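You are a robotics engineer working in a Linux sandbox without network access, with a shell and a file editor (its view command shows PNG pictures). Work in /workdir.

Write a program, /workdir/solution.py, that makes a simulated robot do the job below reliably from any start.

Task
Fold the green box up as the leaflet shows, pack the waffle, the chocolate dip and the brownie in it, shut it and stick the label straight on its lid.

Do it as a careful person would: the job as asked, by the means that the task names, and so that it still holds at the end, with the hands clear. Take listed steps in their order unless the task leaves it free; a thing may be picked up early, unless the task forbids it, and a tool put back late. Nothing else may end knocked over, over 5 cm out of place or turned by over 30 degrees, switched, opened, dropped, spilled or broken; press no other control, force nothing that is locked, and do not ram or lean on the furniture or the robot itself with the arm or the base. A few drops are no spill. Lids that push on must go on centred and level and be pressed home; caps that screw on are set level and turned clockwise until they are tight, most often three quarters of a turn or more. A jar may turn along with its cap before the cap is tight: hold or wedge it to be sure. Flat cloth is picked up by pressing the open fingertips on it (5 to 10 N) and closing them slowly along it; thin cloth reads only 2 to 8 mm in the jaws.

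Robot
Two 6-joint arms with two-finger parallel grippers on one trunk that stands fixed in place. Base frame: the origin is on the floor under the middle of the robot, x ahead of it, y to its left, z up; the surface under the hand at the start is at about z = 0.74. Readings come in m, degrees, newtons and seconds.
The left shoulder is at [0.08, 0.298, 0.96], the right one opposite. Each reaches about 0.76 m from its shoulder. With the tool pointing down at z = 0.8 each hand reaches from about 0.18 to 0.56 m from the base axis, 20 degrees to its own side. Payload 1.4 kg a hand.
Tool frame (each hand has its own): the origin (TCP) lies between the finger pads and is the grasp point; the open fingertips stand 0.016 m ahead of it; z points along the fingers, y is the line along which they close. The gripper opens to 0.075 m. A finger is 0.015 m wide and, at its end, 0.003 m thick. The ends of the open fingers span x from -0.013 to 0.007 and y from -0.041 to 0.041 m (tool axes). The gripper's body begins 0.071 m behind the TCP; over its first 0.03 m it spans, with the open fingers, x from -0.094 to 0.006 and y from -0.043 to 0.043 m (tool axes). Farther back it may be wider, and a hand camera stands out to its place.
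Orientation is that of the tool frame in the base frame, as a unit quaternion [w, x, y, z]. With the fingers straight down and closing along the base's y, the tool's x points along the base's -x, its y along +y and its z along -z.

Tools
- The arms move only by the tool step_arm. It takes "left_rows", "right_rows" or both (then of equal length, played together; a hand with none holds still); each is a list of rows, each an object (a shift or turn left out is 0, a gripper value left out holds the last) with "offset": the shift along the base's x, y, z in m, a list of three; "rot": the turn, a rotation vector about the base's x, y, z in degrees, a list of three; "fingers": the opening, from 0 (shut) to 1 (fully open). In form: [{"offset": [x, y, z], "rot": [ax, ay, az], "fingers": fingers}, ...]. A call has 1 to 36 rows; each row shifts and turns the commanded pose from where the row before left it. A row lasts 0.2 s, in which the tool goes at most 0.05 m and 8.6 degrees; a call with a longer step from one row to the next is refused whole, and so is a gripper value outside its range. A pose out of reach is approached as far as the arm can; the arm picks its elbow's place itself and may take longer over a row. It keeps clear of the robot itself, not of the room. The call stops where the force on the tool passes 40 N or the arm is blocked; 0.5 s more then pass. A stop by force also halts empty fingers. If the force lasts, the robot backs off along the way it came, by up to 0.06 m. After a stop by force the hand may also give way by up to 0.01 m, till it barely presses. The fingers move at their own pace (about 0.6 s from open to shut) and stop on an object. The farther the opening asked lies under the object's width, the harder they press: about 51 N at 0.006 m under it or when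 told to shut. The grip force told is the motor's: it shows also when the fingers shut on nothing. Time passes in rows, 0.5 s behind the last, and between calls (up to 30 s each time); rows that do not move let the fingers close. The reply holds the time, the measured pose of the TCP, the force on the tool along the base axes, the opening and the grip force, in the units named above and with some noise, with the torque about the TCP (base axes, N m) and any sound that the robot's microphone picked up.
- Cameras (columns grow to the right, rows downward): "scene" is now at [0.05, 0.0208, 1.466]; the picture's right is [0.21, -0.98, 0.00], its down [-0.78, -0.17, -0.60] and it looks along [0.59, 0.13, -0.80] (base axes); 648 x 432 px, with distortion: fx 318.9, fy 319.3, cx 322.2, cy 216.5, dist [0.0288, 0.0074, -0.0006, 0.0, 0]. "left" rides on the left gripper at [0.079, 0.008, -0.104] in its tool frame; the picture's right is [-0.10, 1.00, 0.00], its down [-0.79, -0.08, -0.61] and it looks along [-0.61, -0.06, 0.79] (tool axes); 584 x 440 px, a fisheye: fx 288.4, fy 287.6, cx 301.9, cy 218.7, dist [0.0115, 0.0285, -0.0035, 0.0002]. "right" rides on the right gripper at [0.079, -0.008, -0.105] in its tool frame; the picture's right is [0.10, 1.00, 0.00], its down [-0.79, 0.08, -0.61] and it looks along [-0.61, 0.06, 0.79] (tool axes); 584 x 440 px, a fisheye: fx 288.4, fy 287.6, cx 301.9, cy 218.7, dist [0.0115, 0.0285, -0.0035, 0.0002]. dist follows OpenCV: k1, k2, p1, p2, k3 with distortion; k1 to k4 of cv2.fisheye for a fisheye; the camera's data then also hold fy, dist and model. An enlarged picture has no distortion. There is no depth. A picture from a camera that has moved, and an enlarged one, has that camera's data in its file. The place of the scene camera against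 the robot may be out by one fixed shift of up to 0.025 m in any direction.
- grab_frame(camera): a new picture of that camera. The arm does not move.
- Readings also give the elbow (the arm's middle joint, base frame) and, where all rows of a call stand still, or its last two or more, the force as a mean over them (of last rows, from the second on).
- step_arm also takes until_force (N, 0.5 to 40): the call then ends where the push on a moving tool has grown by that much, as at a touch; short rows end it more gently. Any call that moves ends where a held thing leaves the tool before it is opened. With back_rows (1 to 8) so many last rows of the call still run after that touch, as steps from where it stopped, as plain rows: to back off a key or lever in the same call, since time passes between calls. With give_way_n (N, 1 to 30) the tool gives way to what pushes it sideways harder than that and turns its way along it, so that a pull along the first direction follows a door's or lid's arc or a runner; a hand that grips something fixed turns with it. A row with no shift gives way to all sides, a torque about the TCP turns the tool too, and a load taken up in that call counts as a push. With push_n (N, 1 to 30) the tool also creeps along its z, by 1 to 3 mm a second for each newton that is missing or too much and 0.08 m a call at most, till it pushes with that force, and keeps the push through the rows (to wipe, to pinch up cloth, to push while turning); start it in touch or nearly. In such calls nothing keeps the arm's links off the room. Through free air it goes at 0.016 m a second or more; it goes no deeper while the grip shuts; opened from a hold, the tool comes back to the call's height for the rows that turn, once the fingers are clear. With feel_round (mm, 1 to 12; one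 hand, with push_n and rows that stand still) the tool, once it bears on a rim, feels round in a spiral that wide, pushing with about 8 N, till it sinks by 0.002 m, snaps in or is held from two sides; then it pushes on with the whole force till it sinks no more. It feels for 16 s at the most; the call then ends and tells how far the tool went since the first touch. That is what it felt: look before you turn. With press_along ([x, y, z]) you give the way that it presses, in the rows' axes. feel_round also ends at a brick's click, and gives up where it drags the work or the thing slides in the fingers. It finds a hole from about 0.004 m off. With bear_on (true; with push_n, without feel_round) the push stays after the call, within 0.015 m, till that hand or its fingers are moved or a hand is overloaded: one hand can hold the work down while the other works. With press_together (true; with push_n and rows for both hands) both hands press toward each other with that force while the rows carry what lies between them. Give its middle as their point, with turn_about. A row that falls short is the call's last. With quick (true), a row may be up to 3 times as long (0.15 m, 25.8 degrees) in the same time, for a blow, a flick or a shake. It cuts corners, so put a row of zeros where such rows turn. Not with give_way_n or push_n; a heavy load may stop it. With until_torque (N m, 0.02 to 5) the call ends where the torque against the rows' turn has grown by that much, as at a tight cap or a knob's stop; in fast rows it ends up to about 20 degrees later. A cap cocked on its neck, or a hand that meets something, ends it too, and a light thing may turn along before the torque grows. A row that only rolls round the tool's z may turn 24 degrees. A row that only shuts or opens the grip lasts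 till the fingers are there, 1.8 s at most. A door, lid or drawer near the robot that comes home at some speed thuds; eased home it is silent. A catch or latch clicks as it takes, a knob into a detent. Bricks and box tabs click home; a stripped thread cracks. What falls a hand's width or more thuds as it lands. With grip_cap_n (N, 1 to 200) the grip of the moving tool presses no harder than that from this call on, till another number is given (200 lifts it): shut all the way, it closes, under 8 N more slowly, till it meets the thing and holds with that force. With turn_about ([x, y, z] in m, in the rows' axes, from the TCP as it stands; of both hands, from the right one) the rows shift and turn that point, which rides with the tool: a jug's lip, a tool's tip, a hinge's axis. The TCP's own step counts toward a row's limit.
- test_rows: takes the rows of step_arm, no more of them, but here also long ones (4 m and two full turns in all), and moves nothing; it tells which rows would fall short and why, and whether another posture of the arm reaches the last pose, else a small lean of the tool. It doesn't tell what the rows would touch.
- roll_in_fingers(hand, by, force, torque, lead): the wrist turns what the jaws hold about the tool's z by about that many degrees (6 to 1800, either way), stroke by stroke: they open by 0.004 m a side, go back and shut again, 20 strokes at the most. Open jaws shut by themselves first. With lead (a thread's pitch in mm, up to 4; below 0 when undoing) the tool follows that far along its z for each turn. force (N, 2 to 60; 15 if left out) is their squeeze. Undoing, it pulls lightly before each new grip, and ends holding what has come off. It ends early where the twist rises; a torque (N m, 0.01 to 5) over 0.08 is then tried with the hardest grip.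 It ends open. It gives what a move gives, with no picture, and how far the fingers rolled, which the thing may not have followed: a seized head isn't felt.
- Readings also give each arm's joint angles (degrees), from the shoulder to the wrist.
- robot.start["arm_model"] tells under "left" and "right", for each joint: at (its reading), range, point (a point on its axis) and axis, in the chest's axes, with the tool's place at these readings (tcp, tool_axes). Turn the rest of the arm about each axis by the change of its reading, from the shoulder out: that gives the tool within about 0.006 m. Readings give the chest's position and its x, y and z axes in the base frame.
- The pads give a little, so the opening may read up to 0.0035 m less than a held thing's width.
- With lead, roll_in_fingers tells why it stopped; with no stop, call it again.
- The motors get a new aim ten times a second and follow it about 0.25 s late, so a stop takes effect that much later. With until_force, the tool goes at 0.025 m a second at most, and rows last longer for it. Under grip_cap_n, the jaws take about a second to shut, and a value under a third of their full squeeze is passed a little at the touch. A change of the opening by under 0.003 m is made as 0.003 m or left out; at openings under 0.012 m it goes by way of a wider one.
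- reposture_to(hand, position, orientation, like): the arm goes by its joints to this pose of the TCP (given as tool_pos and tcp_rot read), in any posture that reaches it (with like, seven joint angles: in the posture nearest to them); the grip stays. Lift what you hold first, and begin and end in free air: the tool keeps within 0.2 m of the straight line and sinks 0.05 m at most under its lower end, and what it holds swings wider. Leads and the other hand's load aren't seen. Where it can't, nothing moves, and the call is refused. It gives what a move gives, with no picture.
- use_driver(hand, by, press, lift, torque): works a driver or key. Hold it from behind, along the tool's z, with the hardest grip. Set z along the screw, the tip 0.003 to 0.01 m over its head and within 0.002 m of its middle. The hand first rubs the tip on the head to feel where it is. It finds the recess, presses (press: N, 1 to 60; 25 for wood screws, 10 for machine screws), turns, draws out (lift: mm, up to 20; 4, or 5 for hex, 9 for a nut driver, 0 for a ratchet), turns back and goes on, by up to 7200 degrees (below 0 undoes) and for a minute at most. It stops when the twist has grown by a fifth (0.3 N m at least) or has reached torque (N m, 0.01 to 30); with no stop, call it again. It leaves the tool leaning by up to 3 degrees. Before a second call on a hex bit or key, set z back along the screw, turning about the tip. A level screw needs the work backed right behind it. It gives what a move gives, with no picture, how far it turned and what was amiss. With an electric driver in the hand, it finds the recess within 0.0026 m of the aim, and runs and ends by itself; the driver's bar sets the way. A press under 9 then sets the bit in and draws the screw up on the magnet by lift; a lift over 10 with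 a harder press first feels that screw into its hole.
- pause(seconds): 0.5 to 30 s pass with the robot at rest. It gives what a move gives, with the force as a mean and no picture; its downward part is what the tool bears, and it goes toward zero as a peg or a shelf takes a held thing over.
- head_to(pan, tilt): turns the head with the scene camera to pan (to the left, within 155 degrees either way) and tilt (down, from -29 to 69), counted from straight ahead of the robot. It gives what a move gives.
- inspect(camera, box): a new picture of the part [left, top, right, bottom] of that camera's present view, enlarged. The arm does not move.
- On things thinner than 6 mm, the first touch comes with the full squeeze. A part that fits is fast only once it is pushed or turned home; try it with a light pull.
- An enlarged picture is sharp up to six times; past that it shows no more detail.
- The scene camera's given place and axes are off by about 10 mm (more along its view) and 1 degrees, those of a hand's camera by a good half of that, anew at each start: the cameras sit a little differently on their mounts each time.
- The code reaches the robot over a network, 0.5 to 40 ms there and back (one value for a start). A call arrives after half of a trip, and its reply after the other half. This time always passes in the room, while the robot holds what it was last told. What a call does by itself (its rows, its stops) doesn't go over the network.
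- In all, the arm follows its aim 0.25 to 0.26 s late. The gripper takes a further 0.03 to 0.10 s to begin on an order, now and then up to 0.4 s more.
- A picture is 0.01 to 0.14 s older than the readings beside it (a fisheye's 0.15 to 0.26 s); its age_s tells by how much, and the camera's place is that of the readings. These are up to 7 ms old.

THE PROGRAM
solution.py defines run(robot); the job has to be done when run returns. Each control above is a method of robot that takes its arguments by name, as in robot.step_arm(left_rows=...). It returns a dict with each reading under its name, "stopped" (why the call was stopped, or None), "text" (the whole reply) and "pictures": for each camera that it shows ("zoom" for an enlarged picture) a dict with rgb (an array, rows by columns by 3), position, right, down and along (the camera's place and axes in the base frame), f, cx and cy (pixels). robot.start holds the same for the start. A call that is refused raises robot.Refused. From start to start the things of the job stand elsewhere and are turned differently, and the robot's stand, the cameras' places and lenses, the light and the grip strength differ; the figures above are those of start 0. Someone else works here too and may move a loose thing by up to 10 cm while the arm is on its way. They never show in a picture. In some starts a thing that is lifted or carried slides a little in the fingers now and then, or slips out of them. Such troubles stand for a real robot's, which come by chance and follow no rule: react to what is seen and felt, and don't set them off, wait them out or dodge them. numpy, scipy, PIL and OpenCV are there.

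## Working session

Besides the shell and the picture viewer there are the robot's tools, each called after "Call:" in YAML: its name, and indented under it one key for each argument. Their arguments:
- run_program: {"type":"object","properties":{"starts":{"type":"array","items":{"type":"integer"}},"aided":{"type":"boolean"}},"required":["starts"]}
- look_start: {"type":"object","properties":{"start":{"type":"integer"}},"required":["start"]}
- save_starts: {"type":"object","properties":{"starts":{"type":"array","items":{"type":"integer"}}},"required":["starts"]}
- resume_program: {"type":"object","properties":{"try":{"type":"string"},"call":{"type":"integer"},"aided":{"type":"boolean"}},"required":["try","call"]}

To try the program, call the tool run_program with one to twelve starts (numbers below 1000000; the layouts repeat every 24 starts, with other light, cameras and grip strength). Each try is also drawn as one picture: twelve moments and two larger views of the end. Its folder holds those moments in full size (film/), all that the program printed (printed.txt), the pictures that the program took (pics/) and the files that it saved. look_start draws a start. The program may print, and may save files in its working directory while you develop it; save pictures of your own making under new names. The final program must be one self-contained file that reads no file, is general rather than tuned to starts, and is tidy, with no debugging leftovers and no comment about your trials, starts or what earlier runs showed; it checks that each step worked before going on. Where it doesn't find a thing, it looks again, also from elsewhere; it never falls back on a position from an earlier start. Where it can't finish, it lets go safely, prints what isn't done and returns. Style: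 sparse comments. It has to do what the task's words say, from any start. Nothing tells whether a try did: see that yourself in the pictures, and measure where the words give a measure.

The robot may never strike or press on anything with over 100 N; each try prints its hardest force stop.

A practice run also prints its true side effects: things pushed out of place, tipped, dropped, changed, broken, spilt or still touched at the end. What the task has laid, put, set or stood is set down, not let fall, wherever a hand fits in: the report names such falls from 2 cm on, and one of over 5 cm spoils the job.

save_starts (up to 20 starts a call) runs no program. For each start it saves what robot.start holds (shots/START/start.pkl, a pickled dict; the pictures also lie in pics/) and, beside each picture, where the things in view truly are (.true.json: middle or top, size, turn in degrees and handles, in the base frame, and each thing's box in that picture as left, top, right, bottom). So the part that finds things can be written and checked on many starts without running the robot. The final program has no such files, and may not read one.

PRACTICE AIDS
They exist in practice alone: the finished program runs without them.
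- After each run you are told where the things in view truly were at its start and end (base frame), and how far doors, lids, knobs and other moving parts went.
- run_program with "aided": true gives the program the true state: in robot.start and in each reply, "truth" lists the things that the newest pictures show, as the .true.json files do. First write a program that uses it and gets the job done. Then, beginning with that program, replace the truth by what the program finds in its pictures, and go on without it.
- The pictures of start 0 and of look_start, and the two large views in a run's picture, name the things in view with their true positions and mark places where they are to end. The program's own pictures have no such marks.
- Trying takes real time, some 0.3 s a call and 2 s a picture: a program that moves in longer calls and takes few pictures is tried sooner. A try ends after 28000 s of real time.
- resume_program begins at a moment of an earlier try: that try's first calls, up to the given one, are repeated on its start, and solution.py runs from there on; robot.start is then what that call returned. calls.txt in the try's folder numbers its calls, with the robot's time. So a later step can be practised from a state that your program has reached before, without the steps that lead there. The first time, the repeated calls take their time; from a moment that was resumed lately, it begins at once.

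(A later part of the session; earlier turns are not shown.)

View /workdir/tmp/sheet0.jpg

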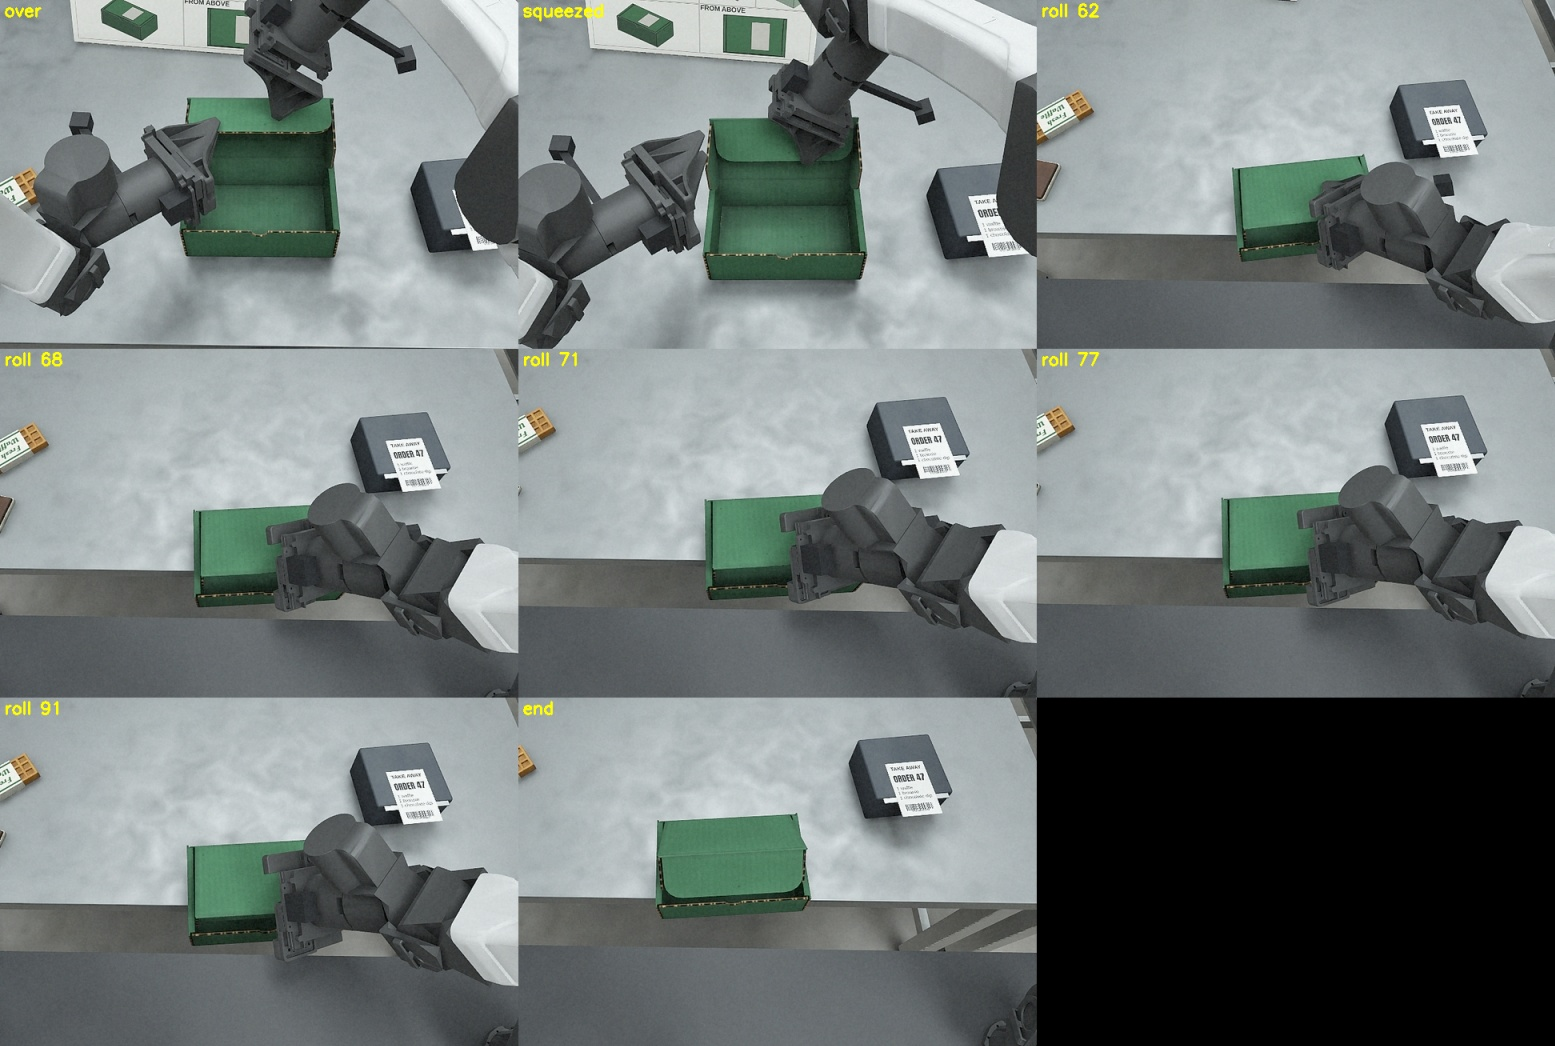

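```bash
cd /workdir && cat src/00_head.py src/10_model.py src/20_arm.py
```

```text
import numpy as np
import cv2
from scipy.ndimage import map_coordinates
from scipy.optimize import least_squares
from scipy.spatial.transform import Rotation

HANDS = ("left", "right")
TABLE = 0.74


# ---------------------------------------------------------------- geometry

def unit(v):
    v = np.asarray(v, float)
    return v / (np.linalg.norm(v) + 1e-12)


def expm(w):
    return cv2.Rodrigues(np.asarray(w, float))[0]


def logm(R):
    return Rotation.from_matrix(R).as_rotvec()


def rx(deg):
    return expm([np.radians(deg), 0, 0])


def ry(deg):
    return expm([0, np.radians(deg), 0])


def rz(deg):
    return expm([0, 0, np.radians(deg)])


def pose(p=(0, 0, 0), R=None):
    T = np.eye(4)
    T[:3, 3] = p
    if R is not None:
        T[:3, :3] = R
    return T


def inv(T):
    return pose(-T[:3, :3].T @ T[:3, 3], T[:3, :3].T)


def apply(T, P):
    return np.asarray(P, float) @ T[:3, :3].T + T[:3, 3]


def hinge(point, axis, rad):
    R = expm(np.asarray(axis, float) * rad)
    return pose(point - R @ point, R)


def blend(A, B, s):
    turn = logm(B[:3, :3] @ A[:3, :3].T)
    return pose(A[:3, 3] + s * (B[:3, 3] - A[:3, 3]), expm(s * turn) @ A[:3, :3])


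def gap(A, B):
    return np.linalg.norm(B[:3, 3] - A[:3, 3]), np.degrees(np.linalg.norm(logm(B[:3, :3] @ A[:3, :3].T)))


def wrap(deg):
    return (deg + 180.0) % 360.0 - 180.0


def read_pose(reply, hand):
    w, x, y, z = reply[hand + "_tcp_rot"]
    return pose(reply[hand + "_tool_pos"], Rotation.from_quat([x, y, z, w]).as_matrix())


DOWN = np.diag([-1.0, 1.0, -1.0])
REAL_JOINTS = [0, 1, 3, 4, 5, 6]


def read_joints(reply, hand):
    return np.radians(np.array(reply[hand + "_joint angles"], float)[REAL_JOINTS])


class Chain:
    """Kinematics of one arm, in the base frame."""

    def __init__(self, start, hand):
        m = start["arm_model"][hand]
        chest = pose(start["chest position"], np.array(start["chest axes"], float).T)
        self.zero = np.radians(np.array(m["at"], float)[REAL_JOINTS])
        self.low, self.high = np.radians(np.array(m["range"], float)[REAL_JOINTS]).T
        self.points = apply(chest, np.array(m["point"], float)[REAL_JOINTS])
        self.axes = np.array([chest[:3, :3] @ unit(a) for a in np.array(m["axis"], float)[REAL_JOINTS]])
        R = Rotation.from_matrix(np.array(m["tool_axes"], float).T).as_matrix()
        self.home = chest @ pose(m["tcp"], R)

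    def frames(self, q):
        T, points, axes = np.eye(4), np.zeros((6, 3)), np.zeros((6, 3))
        for i in range(6):
            points[i] = T[:3, :3] @ self.points[i] + T[:3, 3]
            axes[i] = T[:3, :3] @ self.axes[i]
            T = T @ hinge(self.points[i], self.axes[i], q[i] - self.zero[i])
        return T @ self.home, points, axes

    def fk(self, q):
        return self.frames(q)[0]

    def jacobian(self, q):
        T, points, axes = self.frames(q)
        return T, np.vstack([np.cross(axes, T[:3, 3] - points).T, axes.T])

    def ik(self, goal, q, margin=0.0, stiff=0.15):
        q = np.array(q, float)
        weight = np.array([1, 1, 1, stiff, stiff, stiff])
        for _ in range(40):
            T, J = self.jacobian(q)
            e = np.r_[goal[:3, 3] - T[:3, 3], logm(goal[:3, :3] @ T[:3, :3].T)] * weight
            if np.abs(e).max() < 2e-5:
                break
            J = J * weight[:, None]
            dq = np.linalg.solve(J.T @ J + 2e-5 * np.eye(6), J.T @ e)
            dq *= min(1.0, 0.35 / (np.abs(dq).max() + 1e-9))
            q = np.clip(q + dq, self.low + margin, self.high - margin)
        return q, np.abs(e).max()
# ---------------------------------------------------------------- the box
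# Box frame: origin in the middle of its floor, x to its right, y toward the lid, z up.

def mirrored(points, sx=1, sy=1):
    return [(sx * x, sy * y) for x, y in points][::sx * sy]


def box_panels():
    """name: (parent, point on the crease, axis of folding, outline), in mm on the flat blank."""
    ear = [(100, 65), (152.5, 65), (156.3, 68.8), (156.3, 110.7), (131, 125), (100, 127)]
    wing = [(92.2, 132.7), (101.5, 133.7), (110.5, 137.5), (120.3, 144.3), (131.5, 155.5), (143, 171),
            (150.3, 182.5), (150.3, 221.5), (92.2, 242.5)]
    corner = [(87, 249.1), (87, 289), (85, 297.5), (79.5, 305.5), (73.5, 309.2), (65, 311)]
    notch = [(-11, -129.3), (-9.5, -123.6), (-5.5, -119.6), (0, -118.1), (5.5, -119.6), (9.5, -123.6), (11, -129.3)]

    def rect(x0, x1, y0, y1):
        return [(x0, y0), (x1, y0), (x1, y1), (x0, y1)]

    panels = {
        "floor": (None, (0, 0), (1, 0), rect(-103.3, 103.3, -61.6, 61.6)),
        "front": ("floor", (0, -61.6), (-1, 0), [(-100, -129.3)] + notch + [(100, -129.3), (100, -61.6), (-100, -61.6)]),
        "back": ("floor", (0, 61.6), (1, 0), rect(-100, 100, 61.6, 129.7)),
        "lid": ("back", (0, 129.7), (1, 0), rect(-92.2, 92.2, 129.7, 249.1)),
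        "tuck": ("lid", (0, 249.1), (1, 0), corner + mirrored(corner, -1)),
    }
    for s, side in ((-1, "L"), (1, "R")):
        axis = (0, -s)
        panels["fear" + side] = ("front", (100 * s, 0), axis, mirrored(ear, s, -1))
        panels["bear" + side] = ("back", (100 * s, 0), axis, mirrored(ear, s))
        panels["wing" + side] = ("lid", (92.2 * s, 0), axis, mirrored(wing, s))
        panels["outer" + side] = ("floor", (103.3 * s, 0), axis, mirrored(rect(103.3, 171.3, -62.7, 62.7), s))
        panels["top" + side] = ("outer" + side, (171.3 * s, 0), axis, mirrored(rect(171.3, 178.1, -58.2, 58.2), s))
        panels["inner" + side] = ("top" + side, (178.1 * s, 0), axis,
                                  mirrored([(178.1, -58.2), (242.5, -55.5), (242.5, 55.5), (178.1, 58.2)], s))
    return {name: (parent, np.array([*point, 0]) / 1000, np.array([*axis, 0.0]),
                   np.array([(x, y, 0) for x, y in outline]) / 1000)
            for name, (parent, point, axis, outline) in panels.items()}


PANELS = box_panels()
CREASES = [name for name in PANELS if name != "floor"]
CARD = 0.0016


def panel_poses(T, angles):
    poses = {}
    for name, (parent, point, axis, _) in PANELS.items():
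        poses[name] = T if parent is None else poses[parent] @ hinge(point, axis, np.radians(angles.get(name, 0.0)))
    return poses


def inside(outline, P):
    x, y = P[:, 0, None], P[:, 1, None]
    a, b = outline, np.roll(outline, -1, 0)
    dy = np.where(b[:, 1] == a[:, 1], 1e-12, b[:, 1] - a[:, 1])
    crossing = ((a[:, 1] > y) != (b[:, 1] > y)) & (x < a[:, 0] + (y - a[:, 1]) * (b[:, 0] - a[:, 0]) / dy)
    return crossing.sum(1) % 2 == 1


def edge_samples(step=0.005):
    """Points along every panel's outline: place, direction, panel, and whether it is a cut edge."""
    points, tangents, owners = [], [], []
    for k, (_, _, _, outline) in enumerate(PANELS.values()):
        for a, b in zip(outline, np.roll(outline, -1, 0)):
            n = int(round(np.linalg.norm(b - a) / step))
            for i in range(n):
                points.append(a + (b - a) * (i + 0.5) / n)
                tangents.append(unit(b - a))
                owners.append(k)
    points, tangents = np.array(points), np.array(tangents)
    outward = np.cross(tangents, [0, 0, 1.0])
    cut = ~np.any([inside(p[3], points + 0.001 * outward) for p in PANELS.values()], 0)
    open_edge = ~np.any([inside(p[3], points + 0.006 * outward) for p in PANELS.values()], 0)
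    return points, tangents, outward, np.array(owners), cut, open_edge


EDGE_POINT, EDGE_ALONG, EDGE_OUT, EDGE_OWNER, EDGE_CUT, EDGE_OPEN = edge_samples()


# ---------------------------------------------------------------- cameras

class View:
    """A picture with its camera; T maps camera axes (right, down, along) to the base frame."""

    def __init__(self, picture):
        self.rgb = np.asarray(picture["rgb"])
        R = np.array([picture["right"], picture["down"], picture["along"]], float).T
        self.T = pose(picture["position"], Rotation.from_matrix(R).as_matrix())
        self.f = np.array([picture["f"], picture.get("fy", picture["f"])], float)
        self.c = np.array([picture["cx"], picture["cy"]], float)
        self.model = picture.get("model")
        self.dist = np.array(picture.get("dist", np.zeros(5)), float)
        self.size = np.array(self.rgb.shape[1::-1])
        self.smooth = cv2.GaussianBlur(self.rgb.astype(np.float32), (0, 0), 0.7)
        r, g, b = np.moveaxis(self.smooth, -1, 0)
        self.light = (r + g + b) / 3
        self.green = g - (r + b) / 2
        self.greenness = np.minimum(g - r, 1.6 * (g - b)) / (g + 12)

    def project(self, P, T=None):
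        T = self.T if T is None else T
        d = (np.asarray(P, float) - T[:3, 3]) @ T[:3, :3]
        k = self.dist
        if self.model == "fisheye":
            r = np.hypot(d[..., 0], d[..., 1]) + 1e-12
            t = np.minimum(np.arctan2(r, d[..., 2]), 1.7)
            m = d[..., :2] * (t * (1 + t**2 * (k[0] + t**2 * (k[1] + t**2 * (k[2] + t**2 * k[3])))) / r)[..., None]
        else:
            m = d[..., :2] / np.maximum(d[..., 2:], 1e-3)
            if self.model:
                x, y = m[..., 0], m[..., 1]
                r2 = np.minimum(x * x + y * y, 3.0)
                s = 1 + r2 * (k[0] + r2 * (k[1] + r2 * k[4]))
                m = np.stack([x * s + 2 * k[2] * x * y + k[3] * (r2 + 2 * x * x),
                              y * s + k[2] * (r2 + 2 * y * y) + 2 * k[3] * x * y], -1)
        return m * self.f + self.c

    def rays(self, pixels):
        m = ((np.asarray(pixels, float) - self.c) / self.f).reshape(-1, 1, 2)
        if self.model == "fisheye":
            m = cv2.fisheye.undistortPoints(m, np.eye(3), self.dist[:4])
        elif self.model:
            m = cv2.undistortPoints(m, np.eye(3), self.dist)
        d = np.c_[m.reshape(-1, 2), np.ones(len(m))] @ self.T[:3, :3].T
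        return d / np.linalg.norm(d, axis=1, keepdims=True)

    def on_plane(self, pixels, z):
        d = self.rays(pixels)
        return self.T[:3, 3] + d * ((z - self.T[2, 3]) / np.minimum(d[:, 2], -1e-3))[:, None]

    def within(self, pixels, border=3):
        ok = np.all((pixels > border) & (pixels < self.size - 1 - border), -1)
        if self.model == "fisheye":
            ok &= np.linalg.norm((pixels - self.c) / self.f, axis=-1) < 1.02
        return ok

    def sample(self, layer, pixels):
        return map_coordinates(layer, [pixels[..., 1], pixels[..., 0]], order=1, mode="nearest")


def nudge(T, x):
    return pose(T[:3, 3] + x[:3], expm(x[3:6]) @ T[:3, :3])
# ---------------------------------------------------------------- arms

class Trouble(Exception):
    pass


FRICTION = np.radians([0.15, 1.1, 0.85, 0.6, 0.65, 0.55])
PLAY = np.radians([-0.12, -0.06, 0.02, -0.05, -0.14, -0.2])
SAG = np.radians([0.0, 0.04, 0.05, 0.5, 0.1, 0.04])
SOFTNESS = 1 / np.array([80.0, 80.0, 80.0, 10.5, 10.5, 10.5])
OPEN = 0.075
TIP = np.array([0.0, 0.0, 0.016])
HAND = np.array([(x, y * s, z) for s in (-1, 1) for x, y, z in (
    (0, 40, 16), (7, 58, -60), (-94, 43, -71), (-94, 43, -101), (94, 22, -92), (94, 22, -120))]) / 1000


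class Arm:
    """One arm: what it was told, where its motors are, and where the tool then truly is."""

    def __init__(self, start, hand):
        self.hand = hand
        self.side = -1 if hand == "left" else 1
        self.chain = Chain(start, hand)
        self.told = read_pose(start, hand)
        self.q = read_joints(start, hand)
        self.aim = self.q.copy()
        self.way = np.zeros(6)
        self.trim = np.zeros(6)
        self.load = np.zeros(3)
        self.contact = TIP
        self.strain = np.zeros(6)
        self.offsets = np.zeros(6)
        self.base = np.eye(4)
        self.mount = inv(self.told) @ View(start["pictures"][hand]).T
        self.goal = self.true_pose(self.q)
        self.fingers = 1.0
        self.read(start)

    def read(self, reply):
        self.q = self.chain.ik(read_pose(reply, self.hand), read_joints(reply, self.hand))[0]
        self.force = np.array(reply[self.hand + "_wrist_force"], float)
        self.width = reply[self.hand + "_grip_width"]

    def gravity(self, q):
        T, P, A = self.chain.frames(q)
        links = [((P[1] + P[2]) / 2, 1.5), ((P[2] + P[3]) / 2, 1.0), ((P[3] + P[4]) / 2, 0.45),
                 ((P[4] + P[5]) / 2, 0.4), (apply(T, [-0.04, 0, -0.09]), 0.75)]
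        places = np.array([p for p, _ in links])
        weights = 9.81 * np.array([m for _, m in links])
        torque = np.zeros(6)
        for i in range(1, 6):
            lever = weights[i - 1:] @ (places[i - 1:] - P[i])
            torque[i] = A[i, 1] * lever[0] - A[i, 0] * lever[1]
        return torque

    def flex(self, q, way):
        return SAG * (self.gravity(q) - self.strain) + PLAY * way

    def true_pose(self, q):
        return self.base @ self.chain.fk(q + self.offsets + self.flex(q, self.way))

    @property
    def T(self):
        return self.true_pose(self.q)

    @property
    def lag(self):
        return apply(self.goal, TIP) - apply(self.T, TIP)

    def solve(self, T, q):
        """Motor angles that put the tool at T, and by how much they miss it."""
        goal = inv(self.base) @ T
        for _ in range(2):
            shift = self.offsets + SAG * self.gravity(q)
            q, miss = self.chain.ik(goal, q + shift, -0.06)
            q = q - shift
        over = np.maximum(self.chain.low + 0.02 - q, q - self.chain.high + 0.02).max()
        return np.clip(q, self.chain.low, self.chain.high), max(miss, 0.15 * over)

    def command(self):
        q = self.aim + (FRICTION - PLAY) * self.way + self.trim + (SOFTNESS + SAG) * self.strain
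        return self.chain.fk(np.clip(q, self.chain.low, self.chain.high))

    def step_to(self, T, load, ease=2.0):
        """The command that brings the tool to T and has it push there with the force `load`."""
        q, miss = self.solve(T, self.aim)
        if miss > 0.01:
            raise Trouble("a place is out of the %s arm's reach" % self.hand)
        strain = self.chain.jacobian(q)[1].T @ np.r_[load, np.cross(T[:3, :3] @ self.contact, load)]
        change = q - self.aim + 0.5 * SOFTNESS * (strain - self.strain)
        self.way = np.clip(self.way + np.clip(change / np.radians(0.1), -ease, ease), -1, 1)
        self.trim *= np.exp(-np.abs(q - self.aim) / np.radians(8))
        self.aim, self.goal, self.load, self.strain = q, T, load, strain
        return self.command()

    def correct(self):
        """Shift the command so that joints stuck short of their aim get there."""
        error = self.aim - PLAY * self.way + SAG * self.strain - self.q
        off = np.abs(error) > np.radians([0.08, 0.08, 0.08, 0.2, 0.2, 0.4])
        turning = off & (error * self.way < 0.5 * np.abs(error))
        self.trim = np.clip(self.trim + np.where(off, error, 0) * np.where(turning, 0.0, 1.0), -0.03, 0.03)
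        self.trim = np.where(turning, 0.5 * self.trim - 0.15 * FRICTION * np.sign(error), self.trim)
        self.way = np.where(off, np.sign(error), self.way)
        return self.command()

    def eased(self, T, axis, elbow=50):
        """T, leaned about this axis through the fingertips as far as it takes to keep the elbow bent."""
        tip, start = apply(T, TIP), np.r_[self.aim[0], 0.9, 1.3, 0.7, self.aim[4:]]
        for lean in range(0, 40, 2):
            leaned = hinge(tip, axis, np.radians(lean)) @ T
            q, miss = self.solve(leaned, start)
            if miss < 0.001 and q[2] > np.radians(elbow):
                break
        return leaned

    def nearest(self, T, q):
        """Motor angles well inside their ranges that bring the tool to T's place, turned as nearly like it as can be."""
        margin = np.radians([3, 3, 22, 4, 4, 3])
        shift = self.offsets + SAG * self.gravity(q)
        return self.chain.ik(inv(self.base) @ T, q + shift, margin, 0.03)[0] - shift

    def route(self, stops):
        """Poses along straight lines through free air, bent where the joints can't follow them."""
        path, q, A = [], self.aim, self.goal
        for B in stops:
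            last, turns = self.nearest(B, self.posture(B)), [q]
            for T in line(A, B, 0.04, 7.0):
                turns.append(self.nearest(T, turns[-1]))
            if np.abs(turns[-1] - last).max() > 0.2 or np.abs(np.diff(turns, axis=0)).max() > 0.35:
                turns = np.linspace(q, last, int(np.abs(last - q).max() / 0.1) + 2)
            path += [self.true_pose(each) for each in turns[1:]]
            q, A = turns[-1], path[-1]
        return path

    def posture(self, T):
        """A first guess at the joints for T."""
        x, y, _ = T[:3, 3] - 0.15 * T[:3, 2] - self.chain.points[0]
        guesses = [np.r_[np.arctan2(y, x), 0.7, 1.5, 0.7, 1.57, roll] for roll in (-1.4, 0, 1.4)]
        return min((self.chain.ik(T, q) for q in guesses), key=lambda found: found[1])[0]

    def restart(self, reply):
        """After a stop the robot aims at where the arm is."""
        self.told, self.aim = read_pose(reply, self.hand), self.q.copy()
        self.way, self.trim, self.strain, self.load = np.zeros(6), np.zeros(6), np.zeros(6), np.zeros(3)
        self.goal = self.T

    def reaches(self, poses, q=None):
        q = self.aim if q is None else q
        for T in poses:
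            q, miss = self.solve(T, q)
            if miss > 0.001:
                return None
        return q


def line(A, B, step=0.03, turn=6.0):
    d, a = gap(A, B)
    n = int(max(1, np.ceil(d / step), np.ceil(a / turn)))
    return [blend(A, B, (i + 1) / n) for i in range(n)]


def through(A, poses, step=0.03, turn=6.0):
    path = []
    for B in poses:
        path += line(A, B, step, turn)
        A = B
    return path


def shifted(T, d):
    return pose(T[:3, 3] + d, T[:3, :3])


def raised(T, dz):
    return shifted(T, [0, 0, dz])


def lifted(T, clear):
    """T, raised till all of the hand is this high over the table."""
    return raised(T, max(0.0, TABLE + clear - apply(T, HAND)[:, 2].min()))


class Rig:
    """The robot: plays paths of true tool poses on either or both arms."""

    def __init__(self, robot):
        self.robot = robot
        self.left, self.right = self.arms = [Arm(robot.start, hand) for hand in HANDS]
        self.reply = robot.start
        self.clicks = 0

    def other(self, arm):
        return self.right if arm is self.left else self.left

    def take(self, reply):
        self.reply = reply
        self.clicks += sum(row.count("click") for row in reply["text"].splitlines() if row.startswith("heard"))
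        for arm in self.arms:
            arm.read(reply)

    def send(self, commands, **options):
        """commands: {arm: [(commanded pose, fingers), ...]}, all equally long."""
        rows = {arm: [] for arm in commands}
        for k in range(len(next(iter(commands.values())))):
            gaps = [gap(arm.told, c[k][0]) for arm, c in commands.items()]
            n = int(max(max(1, np.ceil(d / 0.049), np.ceil(a / 8.4)) for d, a in gaps))
            for arm, c in commands.items():
                T, fingers = c[k]
                row = {"offset": ((T[:3, 3] - arm.told[:3, 3]) / n).tolist(),
                       "rot": (np.degrees(logm(T[:3, :3] @ arm.told[:3, :3].T)) / n).tolist()}
                if fingers is not None:
                    row["fingers"] = arm.fingers = float(fingers)
                rows[arm] += [row] * n
                arm.told = T
        for i in range(0, len(next(iter(rows.values()))), 36):
            self.take(self.robot.step_arm(**{arm.hand + "_rows": r[i:i + 36] for arm, r in rows.items()}, **options))
            if self.reply["stopped"]:
                holding = {arm: (arm.goal, arm.load) for arm in self.arms if arm not in commands}
                for arm in self.arms:
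                    arm.restart(self.reply)
                for arm, (T, load) in holding.items():
                    self.play({arm: [T] * 3}, loads={arm: load})
                return False
        return True

    def play(self, paths, fingers=None, loads={}, ease=2.0, **options):
        """paths: {arm: [true poses]}, one pose a row; the shorter one waits at its end. Loads change evenly."""
        n = max(len(p) for p in paths.values())
        commands, before = {}, [dict(vars(arm)) for arm in self.arms]
        for arm in {*paths, *loads}:
            path = list(paths.get(arm, [arm.goal]))
            path += path[-1:] * (n - len(path))
            f = fingers.get(arm) if isinstance(fingers, dict) else fingers if arm in paths else None
            ramp = np.linspace(arm.load, np.asarray(loads.get(arm, arm.load), float), n + 1)[1:]
            try:
                steps = [arm.step_to(T, load, ease) for T, load in zip(path, ramp)]
            except Trouble:
                for each, state in zip(self.arms, before):
                    vars(each).update(state)
                raise
            commands[arm] = list(zip(steps, f if np.ndim(f) else [f] * n))
        return self.send(commands, **options)

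    def bear(self, loads, rows=4):
        return self.play({arm: [arm.goal] * rows for arm in loads}, loads=loads)

    def settle(self, arms, tolerance=0.001, tries=4):
        for _ in range(tries):
            late = [arm for arm in arms if gap(arm.T, arm.goal)[0] > tolerance]
            if not late:
                break
            self.send({arm: [(arm.correct(), None)] * 2 for arm in late})

    def go(self, goals, fingers=None, step=0.035, turn=6.5, tolerance=None, **options):
        """goals: {arm: pose or list of poses}, joined by straight lines."""
        paths = {arm: through(arm.goal, g if isinstance(g, list) else [g], step, turn) for arm, g in goals.items()}
        done = self.play(paths, fingers, **options)
        if done and tolerance:
            self.settle(list(goals), tolerance)
        return done

    def grip(self, arm, fingers, **options):
        for _ in range(3):
            before = arm.width
            self.send({arm: [(arm.told, fingers)] * 3}, **options)
            if abs(arm.width - before) < 0.002 or abs(arm.width - fingers * OPEN) < 0.004:
                break
```

```bash
cd /workdir && cat src/30_calib.py src/50_job.py src/55_slide.py; cat exp/dev.py exp/prim.py exp/h1.py exp/h2.py exp/f1.py exp/f3.py build.sh last.sh
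```

```text
# ---------------------------------------------------------------- finding the blank, calibrating

def find_blank(view):
    """Rough pose of the flat blank, and how well its outline matches."""
    cell = 0.005
    xs, ys = np.arange(-0.2, 1.15, cell), np.arange(-0.85, 0.85, cell)
    grid = np.stack([*np.meshgrid(xs, ys), np.full((len(ys), len(xs)), TABLE)], -1)
    pixels = view.project(grid)
    green = ((view.sample(view.greenness, pixels) > 0.17) & view.within(pixels)).astype(np.float32)
    half, best = 66, (-1, None)
    for yaw in range(0, 360, 4):
        shape = np.zeros((2 * half + 1,) * 2, np.uint8)
        for _, _, _, outline in PANELS.values():
            cv2.fillPoly(shape, [np.round((outline @ rz(yaw).T)[:, :2] / cell + half).astype(np.int32)], 1)
        rim = cv2.dilate(shape, np.ones((9, 9), np.uint8)) - shape
        score = cv2.matchTemplate(green, shape.astype(np.float32) - rim, cv2.TM_CCORR) / shape.sum()
        row, col = np.unravel_index(score.argmax(), score.shape)
        if score[row, col] > best[0]:
            best = score[row, col], pose([xs[col + half], ys[row + half], TABLE + CARD], rz(yaw))
    return best[1], best[0]


def outline_points(view, T, B, reach):
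    """Where the blank's outline shows in the picture, near where it is expected."""
    P = apply(B, EDGE_POINT[EDGE_OPEN])
    p = view.project(P, T)
    along = view.project(P + 1e-3 * EDGE_ALONG[EDGE_OPEN] @ B[:3, :3].T, T) - p
    outward = view.project(P + 1e-3 * EDGE_OUT[EDGE_OPEN] @ B[:3, :3].T, T) - p
    n = np.c_[-along[:, 1], along[:, 0]] / (np.linalg.norm(along, axis=1, keepdims=True) + 1e-9)
    n *= np.sign(np.sum(n * outward, 1))[:, None]
    s = np.arange(-reach - 3, reach + 3.01, 0.5)
    scan = p[:, None] + n[:, None] * s[None, :, None]
    green, hue, light = (view.sample(layer, scan) for layer in (view.green, view.greenness, view.light))
    fall = green[:, 4:-8] - green[:, 8:-4]
    onto_table = (hue[:, :-12] > 0.15) & (hue[:, 12:] < 0.12) & (light[:, 12:] > 0.75 * light[:, :-12])
    i = np.argmax(fall * onto_table, 1)
    k = np.arange(len(P))
    good = (fall[k, i] > 5) & onto_table[k, i] & view.within(p, 6) & (i > 0) & (i < fall.shape[1] - 1)
    i = np.clip(i, 1, fall.shape[1] - 2)
    a, b, c = fall[k, i - 1], fall[k, i], fall[k, i + 1]
    offset = s[6:-6][i] + 0.5 * np.clip(0.5 * (a - c) / np.minimum(a - 2 * b + c, -1e-6), -1, 1)
    return EDGE_POINT[EDGE_OPEN][good], (p + n * offset[:, None])[good], n[good]


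def camera_from_blank(view, B, reaches=(30, 20, 10, 5, 3, 2)):
    """The camera's pose in the blank's frame, or None."""
    T = view.T
    for reach in reaches:
        P, seen, n = outline_points(view, T, B, reach)
        if len(P) < 60:
            return None
        P = apply(B, P)
        fit = least_squares(lambda x: np.r_[np.sum((view.project(P, nudge(T, x)) - seen) * n, 1), x * reach * 4],
                            np.zeros(6), loss="cauchy", f_scale=max(0.5, reach / 5), x_scale=[1, 1, 1, 4, 4, 4])
        T = nudge(T, fit.x)
    return inv(B) @ T if len(P) > 120 and np.median(np.abs(fit.fun)) < 0.35 else None


TIP_SEEN = np.array([[0.0042, -0.0393, 0.016], [0.0042, 0.0393, 0.016]])


def fingertips(views, mount):
    """The two open fingertips' pixels in a hand camera."""
    light = np.median([v.light for v in views], 0)
    tips = []
    for guess in views[0].project(TIP_SEEN, mount):
        x, y = np.round(guess).astype(int)
        patch = cv2.resize(light[y - 28:y + 29, x - 28:x + 29], None, fx=4, fy=4, interpolation=cv2.INTER_CUBIC)
        dark = (patch < (np.percentile(patch, 3) + np.percentile(patch, 60)) / 2).astype(np.uint8)
        count, labels, stats, _ = cv2.connectedComponentsWithStats(dark)
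        if count < 2:
            return None
        rows, cols = np.nonzero(labels == 1 + stats[1:, cv2.CC_STAT_AREA].argmax())
        if rows.min() < 4:
            return None
        tips.append((np.array([cols[rows < rows.min() + 6].mean(), rows.min() - 0.5]) + 0.5) / 4 - 0.5 + [x - 28, y - 28])
    return np.array(tips)


def calibrate(arms, sights, tips, scene_in_blank, scene_given, B):
    """Fit both arms' joint offsets, bases and camera mounts, and the blank's place, to the sights of the blank."""
    flex = {arm: [arm.flex(q, way) for q, way, _, _ in sights[arm]] for arm in arms}

    def unpack(x):
        blank = pose(B[:3, 3] + [x[0], x[1], 0], expm([0, 0, x[2]]) @ B[:3, :3])
        parts = []
        for arm, y in zip(arms, x[3:].reshape(2, 18)):
            shoulder = pose(arm.chain.points[1])
            parts.append((y[:6], nudge(shoulder, y[6:12]) @ inv(shoulder), nudge(arm.mount, y[12:]), y))
        return blank, parts

    def difference(A, C):
        return np.r_[(A[:3, 3] - C[:3, 3]) * 1000, logm(A[:3, :3] @ C[:3, :3].T) * 180]

    def residuals(x):
        blank, parts = unpack(x)
        r = [difference(blank @ scene_in_blank, scene_given) * [0.05, 0.05, 0.05, 0.2, 0.2, 0.2]]
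        for arm, (offsets, base, mount, y) in zip(arms, parts):
            for (q, _, seen, _), bend in zip(sights[arm], flex[arm]):
                r.append(difference(base @ arm.chain.fk(q + offsets + bend) @ mount, blank @ seen))
            if tips[arm] is not None:
                r.append((sights[arm][0][3].project(TIP_SEEN, mount) - tips[arm]).ravel())
            r.append(y * np.repeat([30, 30, 120, 60, 70, 70], 3))
        return np.concatenate(r)

    fit = least_squares(residuals, np.zeros(39), loss="soft_l1", x_scale=0.01)
    blank, parts = unpack(fit.x)
    for arm, (offsets, base, mount, _) in zip(arms, parts):
        arm.offsets, arm.base, arm.mount = offsets, base, mount
        arm.goal = arm.true_pose(arm.aim)
    return blank, fit


def slid(B, x):
    return pose(B[:3, 3] + [x[0], x[1], 0], expm([0, 0, x[2]]) @ B[:3, :3])


def fit_flat(view, B, reaches=(20, 10, 5, 3)):
    """The flat blank's place on the table, refined from its outline; None if it isn't there."""
    for reach in reaches:
        P, seen, n = outline_points(view, view.T, B, reach)
        if len(P) < 60:
            return None
        fit = least_squares(lambda x: np.sum((view.project(apply(slid(B, x), P)) - seen) * n, 1),
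                            np.zeros(3), loss="cauchy", f_scale=max(0.5, reach / 5), x_scale=[1, 1, 5])
        B = slid(B, fit.x)
    return B if np.median(np.abs(fit.fun)) < 1.0 else None
# ---------------------------------------------------------------- the job

def tool(tip, along, camera):
    """Tool pose with the fingertips at tip, the fingers along `along` and the camera's side toward `camera`."""
    z = unit(along)
    x = unit(np.asarray(camera, float) - z * np.dot(camera, z))
    R = np.array([x, np.cross(z, x), z]).T
    return pose(np.asarray(tip, float) - R @ TIP, R)


def mm(*values):
    return np.array(values, float) / 1000


class Cell(Rig):
    """The robot with its cameras."""

    def __init__(self, robot):
        super().__init__(robot)
        self.scene_fix = np.eye(4)
        self.B = None
        self.angles = {}

    def rest_pose(self, arm):
        return pose([0.24, -0.47 * arm.side, 0.99], rz(-25 * arm.side) @ DOWN)

    def park(self, arms=None, fingers=None):
        self.play({arm: arm.route([lifted(arm.goal, 0.16), self.rest_pose(arm)]) for arm in arms or self.arms}, fingers)

    def approach(self, arm, T, fingers, clear=0.11, tolerance=0.0015, via=()):
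        """Up, across at a height of `clear` over the table, and down to T, slowly at the end."""
        path = arm.route([lifted(stop, clear) for stop in (arm.goal, *via, T)] + [raised(T, 0.025)])
        if self.play({arm: path + line(path[-1], T, 0.006, 3)}, fingers, {arm: np.zeros(3)}) and tolerance:
            self.settle([arm], tolerance)

    def scene(self):
        view = View(self.robot.grab_frame(camera="scene")["pictures"]["scene"])
        view.T = self.scene_fix @ view.T
        return view

    def zoom(self, points, margin=12):
        """An enlarged scene picture of these points."""
        pixels = self.wide.project(points)
        low = np.maximum(pixels.min(0) - margin, 0)
        high = np.minimum(pixels.max(0) + margin, self.wide.size - 1)
        view = View(self.robot.inspect(camera="scene", box=[int(v) for v in (*low, *high)])["pictures"]["zoom"])
        view.T = self.scene_fix @ view.T
        return view

    def hand_view(self, arm):
        view = View(self.robot.grab_frame(camera=arm.hand)["pictures"][arm.hand])
        view.T = arm.T @ arm.mount
        return view

    def sight_poses(self, arm, B):
        """Varied poses from which the hand's camera sees the blank."""
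        rng = np.random.default_rng(3)
        middle = apply(B, mm(0, 50, 0))
        poses = []
        for roll in (-75, -50, -25, 0, 0, 25, 50, 75, 95):
            for _ in range(300):
                R = (rx(arm.side * rng.uniform(-5, 50)) @ ry(rng.uniform(-40, 15))
                     @ rz(arm.side * (roll + rng.uniform(-12, 12))) @ DOWN)
                T = pose([rng.uniform(0.28, 0.48), -arm.side * rng.uniform(-0.06, 0.2), rng.uniform(0.865, 0.90)], R)
                eye = T @ arm.mount
                look = eye[:3, 2]
                spot = eye[:3, 3] + look * (TABLE - eye[2, 3]) / min(look[2], -0.01)
                if (look[2] < -0.55 and eye[2, 3] > 0.9 and np.linalg.norm(spot - middle) < 0.15
                        and arm.reaches(line(poses[-1] if poses else self.rest_pose(arm), T, 0.1, 25)) is not None):
                    poses.append(T)
                    break
        return poses

    def calibrate(self):
        self.robot.head_to(pan=0, tilt=57)
        self.park(fingers=1.0)
        self.scene_fix = np.eye(4)
        self.wide = self.scene()
        given = self.wide.T
        B, match = find_blank(self.wide)
        scene_in_blank = camera_from_blank(self.wide, B)
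        if scene_in_blank is None:
            raise Trouble("the flat box was not found")
        sights, tips = {}, {}
        for arm in self.arms:
            sights[arm] = []
            for T in self.sight_poses(arm, B):
                self.play({arm: line(arm.goal, T, 0.045, 7.5) + [T]})
                view = self.hand_view(arm)
                seen = camera_from_blank(view, B)
                if seen is not None:
                    sights[arm].append((arm.q.copy(), arm.way.copy(), seen, view))
            self.park([arm])
            tips[arm] = fingertips([s[3] for s in sights[arm]], arm.mount)
        self.B, fit = calibrate(self.arms, sights, tips, scene_in_blank, given, B)
        self.scene_fix = self.B @ scene_in_blank @ inv(given)
        self.wide.T = self.scene_fix @ given
        note("calibrated", [len(s) for s in sights.values()], [t is not None for t in tips.values()], np.median(np.abs(fit.fun)))
# ---------------------------------------------------------------- sliding the blank

HUB = mm(0, 45, 0)


def yaw_of(T):
    return np.degrees(np.arctan2(T[1, 0], T[0, 0]))


class Slider(Cell):
    def drag(self, route):
        """Presses two fingertips on the flat blank and takes it through these poses."""
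        across = route[len(route) // 2][:3, :3].T @ [0, 0.09, 0]

        def tip(arm, B):
            T = tool(apply(B, HUB - arm.side * across), (0.1, 0.3 * arm.side, -1), (-1, 0, 0))
            return arm.eased(T, np.array([0, -1.0, 0]))

        first = {arm: tip(arm, self.B) for arm in self.arms}
        self.go({arm: [raised(arm.goal, max(0, TABLE + 0.1 - arm.goal[2, 3])), raised(T, 0.09), raised(T, 0.025)]
                 for arm, T in first.items()}, 0.0)
        self.go(first, step=0.006, tolerance=0.003)
        down = np.array([0, 0, -8.0])
        self.bear({arm: down for arm in self.arms}, 3)
        poses = through(self.B, route, 0.012, 5)
        paths = {arm: [tip(arm, B) for B in poses] for arm in self.arms}
        for k in range(0, len(poses), 5):
            part = {arm: path[k:k + 5] for arm, path in paths.items()}
            self.play(part, loads={arm: down + 2.5 * unit(p[-1][:3, 3] - arm.goal[:3, 3]) for arm, p in part.items()})
        for _ in range(3):
            lags = {arm: arm.lag * [1, 1, 0] for arm in self.arms}
            if max(np.linalg.norm(lag) for lag in lags.values()) < 0.003:
                break
            self.bear({arm: arm.load + 200 * lag for arm, lag in lags.items()}, 2)
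        self.play({arm: [arm.T] * 2 + [raised(arm.T, dz) for dz in (0.01, 0.03, 0.06)] for arm in self.arms},
                  loads={arm: np.zeros(3) for arm in self.arms})
import pickle, base64, os, traceback, time, zlib
np.set_printoptions(linewidth=200, suppress=True, precision=1)
LOG = open('log.txt', 'w')
def note(*a):
    print('[%d]' % Dev.n, *[np.round(x, 2) if isinstance(x, (float, np.floating, np.ndarray)) else x for x in a], file=LOG, flush=True)
class Dev:
    n = 0
    moves = []
    job = None
    truth = {}
    def __init__(self, robot): self.r = robot; self.start = robot.start; self.Refused = robot.Refused
    def __getattr__(self, name):
        def call(**k):
            Dev.n += 1
            r = getattr(self.r, name)(**k)
            if r.get('stopped'): note('STOPPED', r['stopped'])
            extra = [l for l in r['text'].splitlines() if not l.startswith(('t:', 'left_', 'right_', 'chest', 'head pan', 'left joints', 'right joints', 'stops so far', 'stopped in'))]
            if name == 'step_arm' and extra: note('TEXT', extra)
            if name == 'step_arm' and Dev.job is not None:
                for a in Dev.job.arms:
                    if a.hand + '_rows' in k: Dev.moves.append((a.hand, a.told.copy(), read_pose(r, a.hand), read_joints(r, a.hand), r[a.hand + '_wrist_force'], r[a.hand + '_ft_torque'], a.aim.copy(), a.way.copy()))
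            if 'truth' in r: Dev.truth = {t['name'].replace('green box ', ''): t for t in r['truth']}
            return r
        return call
def ckpt(job, name):
    r = job.robot; job.robot = None; job.reply = None
    w = job.wide; keep = {k: w.__dict__.pop(k) for k in ('rgb', 'smooth', 'light', 'green', 'greenness') if k in w.__dict__}
    d = dict(job.__dict__); d['arms'] = [dict(a.__dict__, chain=a.chain.__dict__) for a in job.arms]; d.pop('left'); d.pop('right'); d['wide'] = dict(w.__dict__)
    pickle.dump((Dev.n, d), open('ck_%s.pkl' % name, 'wb')); job.robot = r; w.__dict__.update(keep)
    note('CKPT', name, 'call', Dev.n)
def restore(cls, robot, blob):
    Dev.n, d = pickle.loads(blob)
    job = cls.__new__(cls); job.__dict__.update(d); job.robot = robot; job.clicks = 0
    def mk(c, dd):
        o = c.__new__(c); o.__dict__.update(dd); return o
    job.arms = [mk(Arm, dict(dict(load=np.zeros(3), strain=np.zeros(6), contact=TIP), **dict(a, chain=mk(Chain, a['chain'])))) for a in d['arms']]; job.left, job.right = job.arms; job.wide = mk(View, d['wide'])
    return job
SHORT = {'front wall': 'F', 'back wall': 'B', 'lid': 'lid', 'tuck flap': 'tuck'}
for s_ in ('left', 'right'):
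    for a_, b_ in (('front ear', 'fe'), ('back ear', 'be'), ('outer wall', 'o'), ('wall top', 't'), ('inner wall', 'i'), ('lid wing', 'w')): SHORT[s_ + ' ' + a_] = b_ + s_[0].upper()
SHOW = []
def truth_line():
    t = Dev.truth
    if 'green box' not in t: return ''
    b = t['green box']
    return 'box %s %.0f tilt %s | ' % (b['centre'], b['yaw'], b['tilt']) + ' '.join('%s=%.0f' % (SHORT[k], t[k]['now']) for k in SHORT if k in t and abs(t[k]['now'])>0.5 and (SHORT[k] in SHOW or not SHOW))
def arm_line(job, arms=None):
    return ' '.join('%s tip %s err %s F %s w%.0f' % (a.hand[0], np.round(apply(inv(job.B) @ a.T, TIP) * 1000, 1), np.round(job.B[:3, :3].T @ (apply(a.T, TIP) - apply(a.goal, TIP)) * 1000, 1), np.round(job.B[:3, :3].T @ a.force), a.width * 1000) for a in (job.arms if arms is None else arms))
SNAPS = []
def snap(job, name, pts=None, cam=None, arms=None):
    if cam: v = job.hand_view(cam)
    else: v = job.zoom(apply(job.B, (np.array([[-200, -130, 0], [200, -130, 0], [-200, 150, 150], [200, 150, 150]]) if pts is None else np.array(pts)) / 1000))
    im = cv2.resize(v.rgb[:, :, ::-1], (648, 436)); im = (255 * (im / 255.) ** 0.7).astype(np.uint8)
    cv2.putText(im, name, (5, 20), 0, 0.7, (0, 255, 255), 2); SNAPS.append(im)
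    note(name, truth_line(), arm_line(job, arms))
    return v
def sheet():
    for k in range(0, len(SNAPS), 9):
        ims = SNAPS[k:k + 9]; ims = ims + [np.zeros_like(ims[0])] * (-len(ims) % 3)
        g = np.vstack([np.hstack(ims[i:i + 3]) for i in range(0, len(ims), 3)])
        cv2.imwrite('sheet%d.jpg' % (k // 9), cv2.resize(g, None, fx=0.8, fy=0.8, interpolation=cv2.INTER_AREA))
def run(robot):
    robot = Dev(robot); cls = globals().get('Job', Cell)
    try:
        job = restore(cls, robot, zlib.decompress(base64.b64decode(CK))) if 'CK' in globals() else cls(robot)
        Dev.job = job
        experiment(job)
    except Exception:
        note(traceback.format_exc())
    try: ckpt(job, 'end')
    except Exception: pass
    sheet(); pickle.dump(Dev.moves, open('moves.pkl', 'wb'))
def closeup(job, arm, name, point, half=22):
    v = View(job.robot.start['pictures'][arm.hand]) if False else None
    if not hasattr(job, 'fish'):
        w = job.hand_view(arm); job.fish = dict(f=w.f, c=w.c, model=w.model, dist=w.dist)
    w = View.__new__(View); w.__dict__.update(job.fish)
    p = w.project(np.array([point]), arm.mount)[0]
    r = job.robot.inspect(camera=arm.hand, box=[int(p[0] - half * 1.5), int(p[1] - half), int(p[0] + half * 1.5), int(p[1] + half)])
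    im = cv2.resize(np.asarray(r['pictures']['zoom']['rgb'])[:, :, ::-1], (648, 436)); im = (255 * (im / 255.) ** 0.6).astype(np.uint8)
    cv2.putText(im, name, (5, 20), 0, 0.7, (0, 255, 255), 2); SNAPS.append(im)
NAMES = {'front wall': 'front', 'back wall': 'back', 'lid': 'lid', 'tuck flap': 'tuck'}
for s_, c_ in (('left', 'L'), ('right', 'R')):
    for a_, b_ in (('front ear', 'fear'), ('back ear', 'bear'), ('outer wall', 'outer'), ('wall top', 'top'), ('inner wall', 'inner'), ('lid wing', 'wing')): NAMES[s_ + ' ' + a_] = b_ + c_
def true_B():
    t = Dev.truth; b = t['green box']
    P, Q = [(0, 0)], [b['centre'][:2]]
    for k, p in (('front wall', (0, -61.6)), ('back wall', (0, 61.6)), ('left outer wall', (-103.3, 0)), ('right outer wall', (103.3, 0))):
        if k in t: P.append(p); Q.append(t[k]['pivot'][:2])
    P, Q = np.array(P) / 1000, np.array(Q)
    f = least_squares(lambda x: np.r_[((P @ rz(x[2])[:2, :2].T + x[:2] - Q) * 1000).ravel(), wrap(x[2] - b['yaw'])], [*b['centre'][:2], b['yaw']]).x
    return pose([f[0], f[1], TABLE + CARD], rz(f[2]))
def tlook(j, tag='', arms=None, pic=None):
    """dev: pose and angles from the truth"""
    if pic is None: j.scene()
    else: snap(j, tag, pic, arms=arms or [])
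    if not hasattr(j, 'toff'): j.toff = j.B @ inv(true_B()); note('toff', j.toff[:3, 3] * 1000)
    if 'green box' in Dev.truth: j.B = j.toff @ true_B()
    for k, n in NAMES.items():
        if k in Dev.truth: j.angles[n] = Dev.truth[k]['now']
    if pic is None: note(tag, truth_line(), arm_line(j, arms) if arms else '')
BOX=[[-190,-160,0],[190,-160,0],[-190,130,170],[190,130,170]]
class Job(Shutter):
    def look(j, tag='', arm=None, pic=None):
        for n in CREASES: j.angles.setdefault(n, 0.0)
        tlook(j, tag, [arm] if arm else None, pic)
def slide_to(j, N):
    for k in range(5):
        j.look('slide'); d,a=gap(j.B,N)
        if d<0.005 and a<1.5: return
        j.drag([N])
def retry(j,f,arm,ok,n=3):
    for k in range(n):
        f(arm); j.look(f.__name__)
        if ok(): return
    raise Trouble(f.__name__)
PROFILE=[[110,-130,0],[110,110,0],[-110,-130,170],[-110,110,170]]
TALL=[[-190,-160,0],[190,-160,0],[-190,130,260],[190,130,260]]
SHOW+='lid tuck wL wR'.split()
def experiment(j):
    L,R=j.arms; A=j.angles; A.update(outerR=90,topR=80,innerR=100,fearR=90,bearR=90,front=87,back=88); j.look()
    j.hold_side(L); j.turn_box(L,pose([0.425,0.02,j.B[2,3]],rz(-90))); j.bear({L:[0,0,-16]}); j.look('held',L)
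    j.swing_wing(R); j.look('sw',R); j.squeeze_wing(R); j.look('wingR',R); j.park([R]); j.release(L); j.park([L]); j.look('x'); ckpt(j,'wingR')
    if A['wingR']<84: return
    j.hold_side(R); j.look('held',R); j.swing_wing(L); j.look('sw',L); j.squeeze_wing(L); j.look('wingL',L); ckpt(j,'wings')
    if A['wingL']<84: return
    j.swing_tuck(L); j.release(R); j.look('rel',L); ckpt(j,'swung')
    j.clasp_lid(R); j.park([L]); ckpt(j,'clasped')
    if A['tuck']<130: return
    j.lower_lid(R); j.park(); j.look('end',None,TALL)
SHOW+='lid tuck wL wR'.split()
def experiment(j):
    L,R=j.arms; A=j.angles; j.look()
    j.swing_tuck(L); j.release(R); j.look('rel',L); ckpt(j,'swung')
    j.clasp_lid(R); j.park([L]); ckpt(j,'clasped')
    if A['tuck']<130: return
    j.lower_lid(R); j.park(); j.look('end',None,TALL)
TALL=[[-190,-160,0],[190,-160,0],[-190,130,260],[190,130,260]]
def experiment(j):
    L,R=j.arms; A=j.angles; j.look()
    slide_to(j,pose([0.415,0.074,j.B[2,3]],rz(-90))); j.park([L]); ckpt(j,'placed')
    j.hold(R,(-0.55,0,-1)); j.look('held')
    retry(j,j.crease_back_ear,L,lambda:A['bearL']>85)
    retry(j,j.lift_front_ear,L,lambda:A['fearL']>9)
    retry(j,j.lift_front_wall,L,lambda:A['front']>15,1)
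    retry(j,j.flatten_front_ear,L,lambda:A['fearL']<12,2); ckpt(j,'wall20')
    retry(j,j.overbend_front_wall,L,lambda:A['front']>80,2); ckpt(j,'wall90')
    retry(j,j.crease_front_ear,L,lambda:A['fearL']>86,2); ckpt(j,'earL')
    retry(j,j.lift_side,L,lambda:A['outerL']>25); ckpt(j,'sideL')
    j.let_go(R); j.park([R]); j.hold(L,(0.3,0.65,-1),23,17); j.look('held')
    retry(j,j.crease_back_ear,R,lambda:A['bearR']>85)
    retry(j,j.crease_front_ear,R,lambda:A['fearR']>86,2); ckpt(j,'earR')
    retry(j,j.lift_side,R,lambda:A['outerR']>25); ckpt(j,'sideR')
    j.right_front_wall(R); j.look('r')
    j.raise_back_wall(R); j.go({L:[L.goal@pose([0,0,-0.12])]}); j.look('free',R); ckpt(j,'free')
    if A['back']<80: return
    j.roll_side(L); ckpt(j,'left')
    j.release(R,0.25,0.07); j.look('rel',L,BOX); ckpt(j,'rel')
    j.roll_side(R); j.release(R); j.release(L); j.park(); j.look('end',None,TALL)
TALL=[[-190,-160,0],[190,-160,0],[-190,130,260],[190,130,260]]
def upright(j,arm):
    if j.angles['front']<85: j.right_front_wall(arm); j.look('r')
def experiment(j):
    L,R=j.arms; A=j.angles; j.look()
    retry(j,j.lift_side,R,lambda:A['outerR']>25); ckpt(j,'sideR')
    upright(j,R)
    j.raise_back_wall(R); j.go({L:[L.goal@pose([0,0,-0.12])]}); j.look('free',R); ckpt(j,'free')
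    if A['back']<80: return
    j.roll_side(L); ckpt(j,'left')
    j.release(R,0.25,0.07); j.look('rel',L,BOX); ckpt(j,'rel')
    j.roll_side(R); j.release(R); j.release(L); j.park(); j.look('end',None,TALL)
#!/bin/bash
# ./build.sh exp/x.py [checkpoint.pkl]
cd /workdir; (for f in src/*.py exp/dev.py $1; do cat $f; echo; echo; done
if [ -n "$2" ]; then python3 -c "
import base64,zlib,pickle,sys
b=open('$2','rb').read(); print('CK=%r'%base64.b64encode(zlib.compress(b)).decode()); print('resume at call',pickle.loads(b)[0],file=sys.stderr)"; fi) > solution.py; python3 -m py_compile solution.py && echo built
#!/bin/bash
cd /workdir; d=$(ls -td runs/*/ | head -1); echo $d; cut -c1-${1:-260} $d/log.txt; rm -f tmp/sheet*.jpg; cp $d/sheet*.jpg tmp/ 2>/dev/null
```

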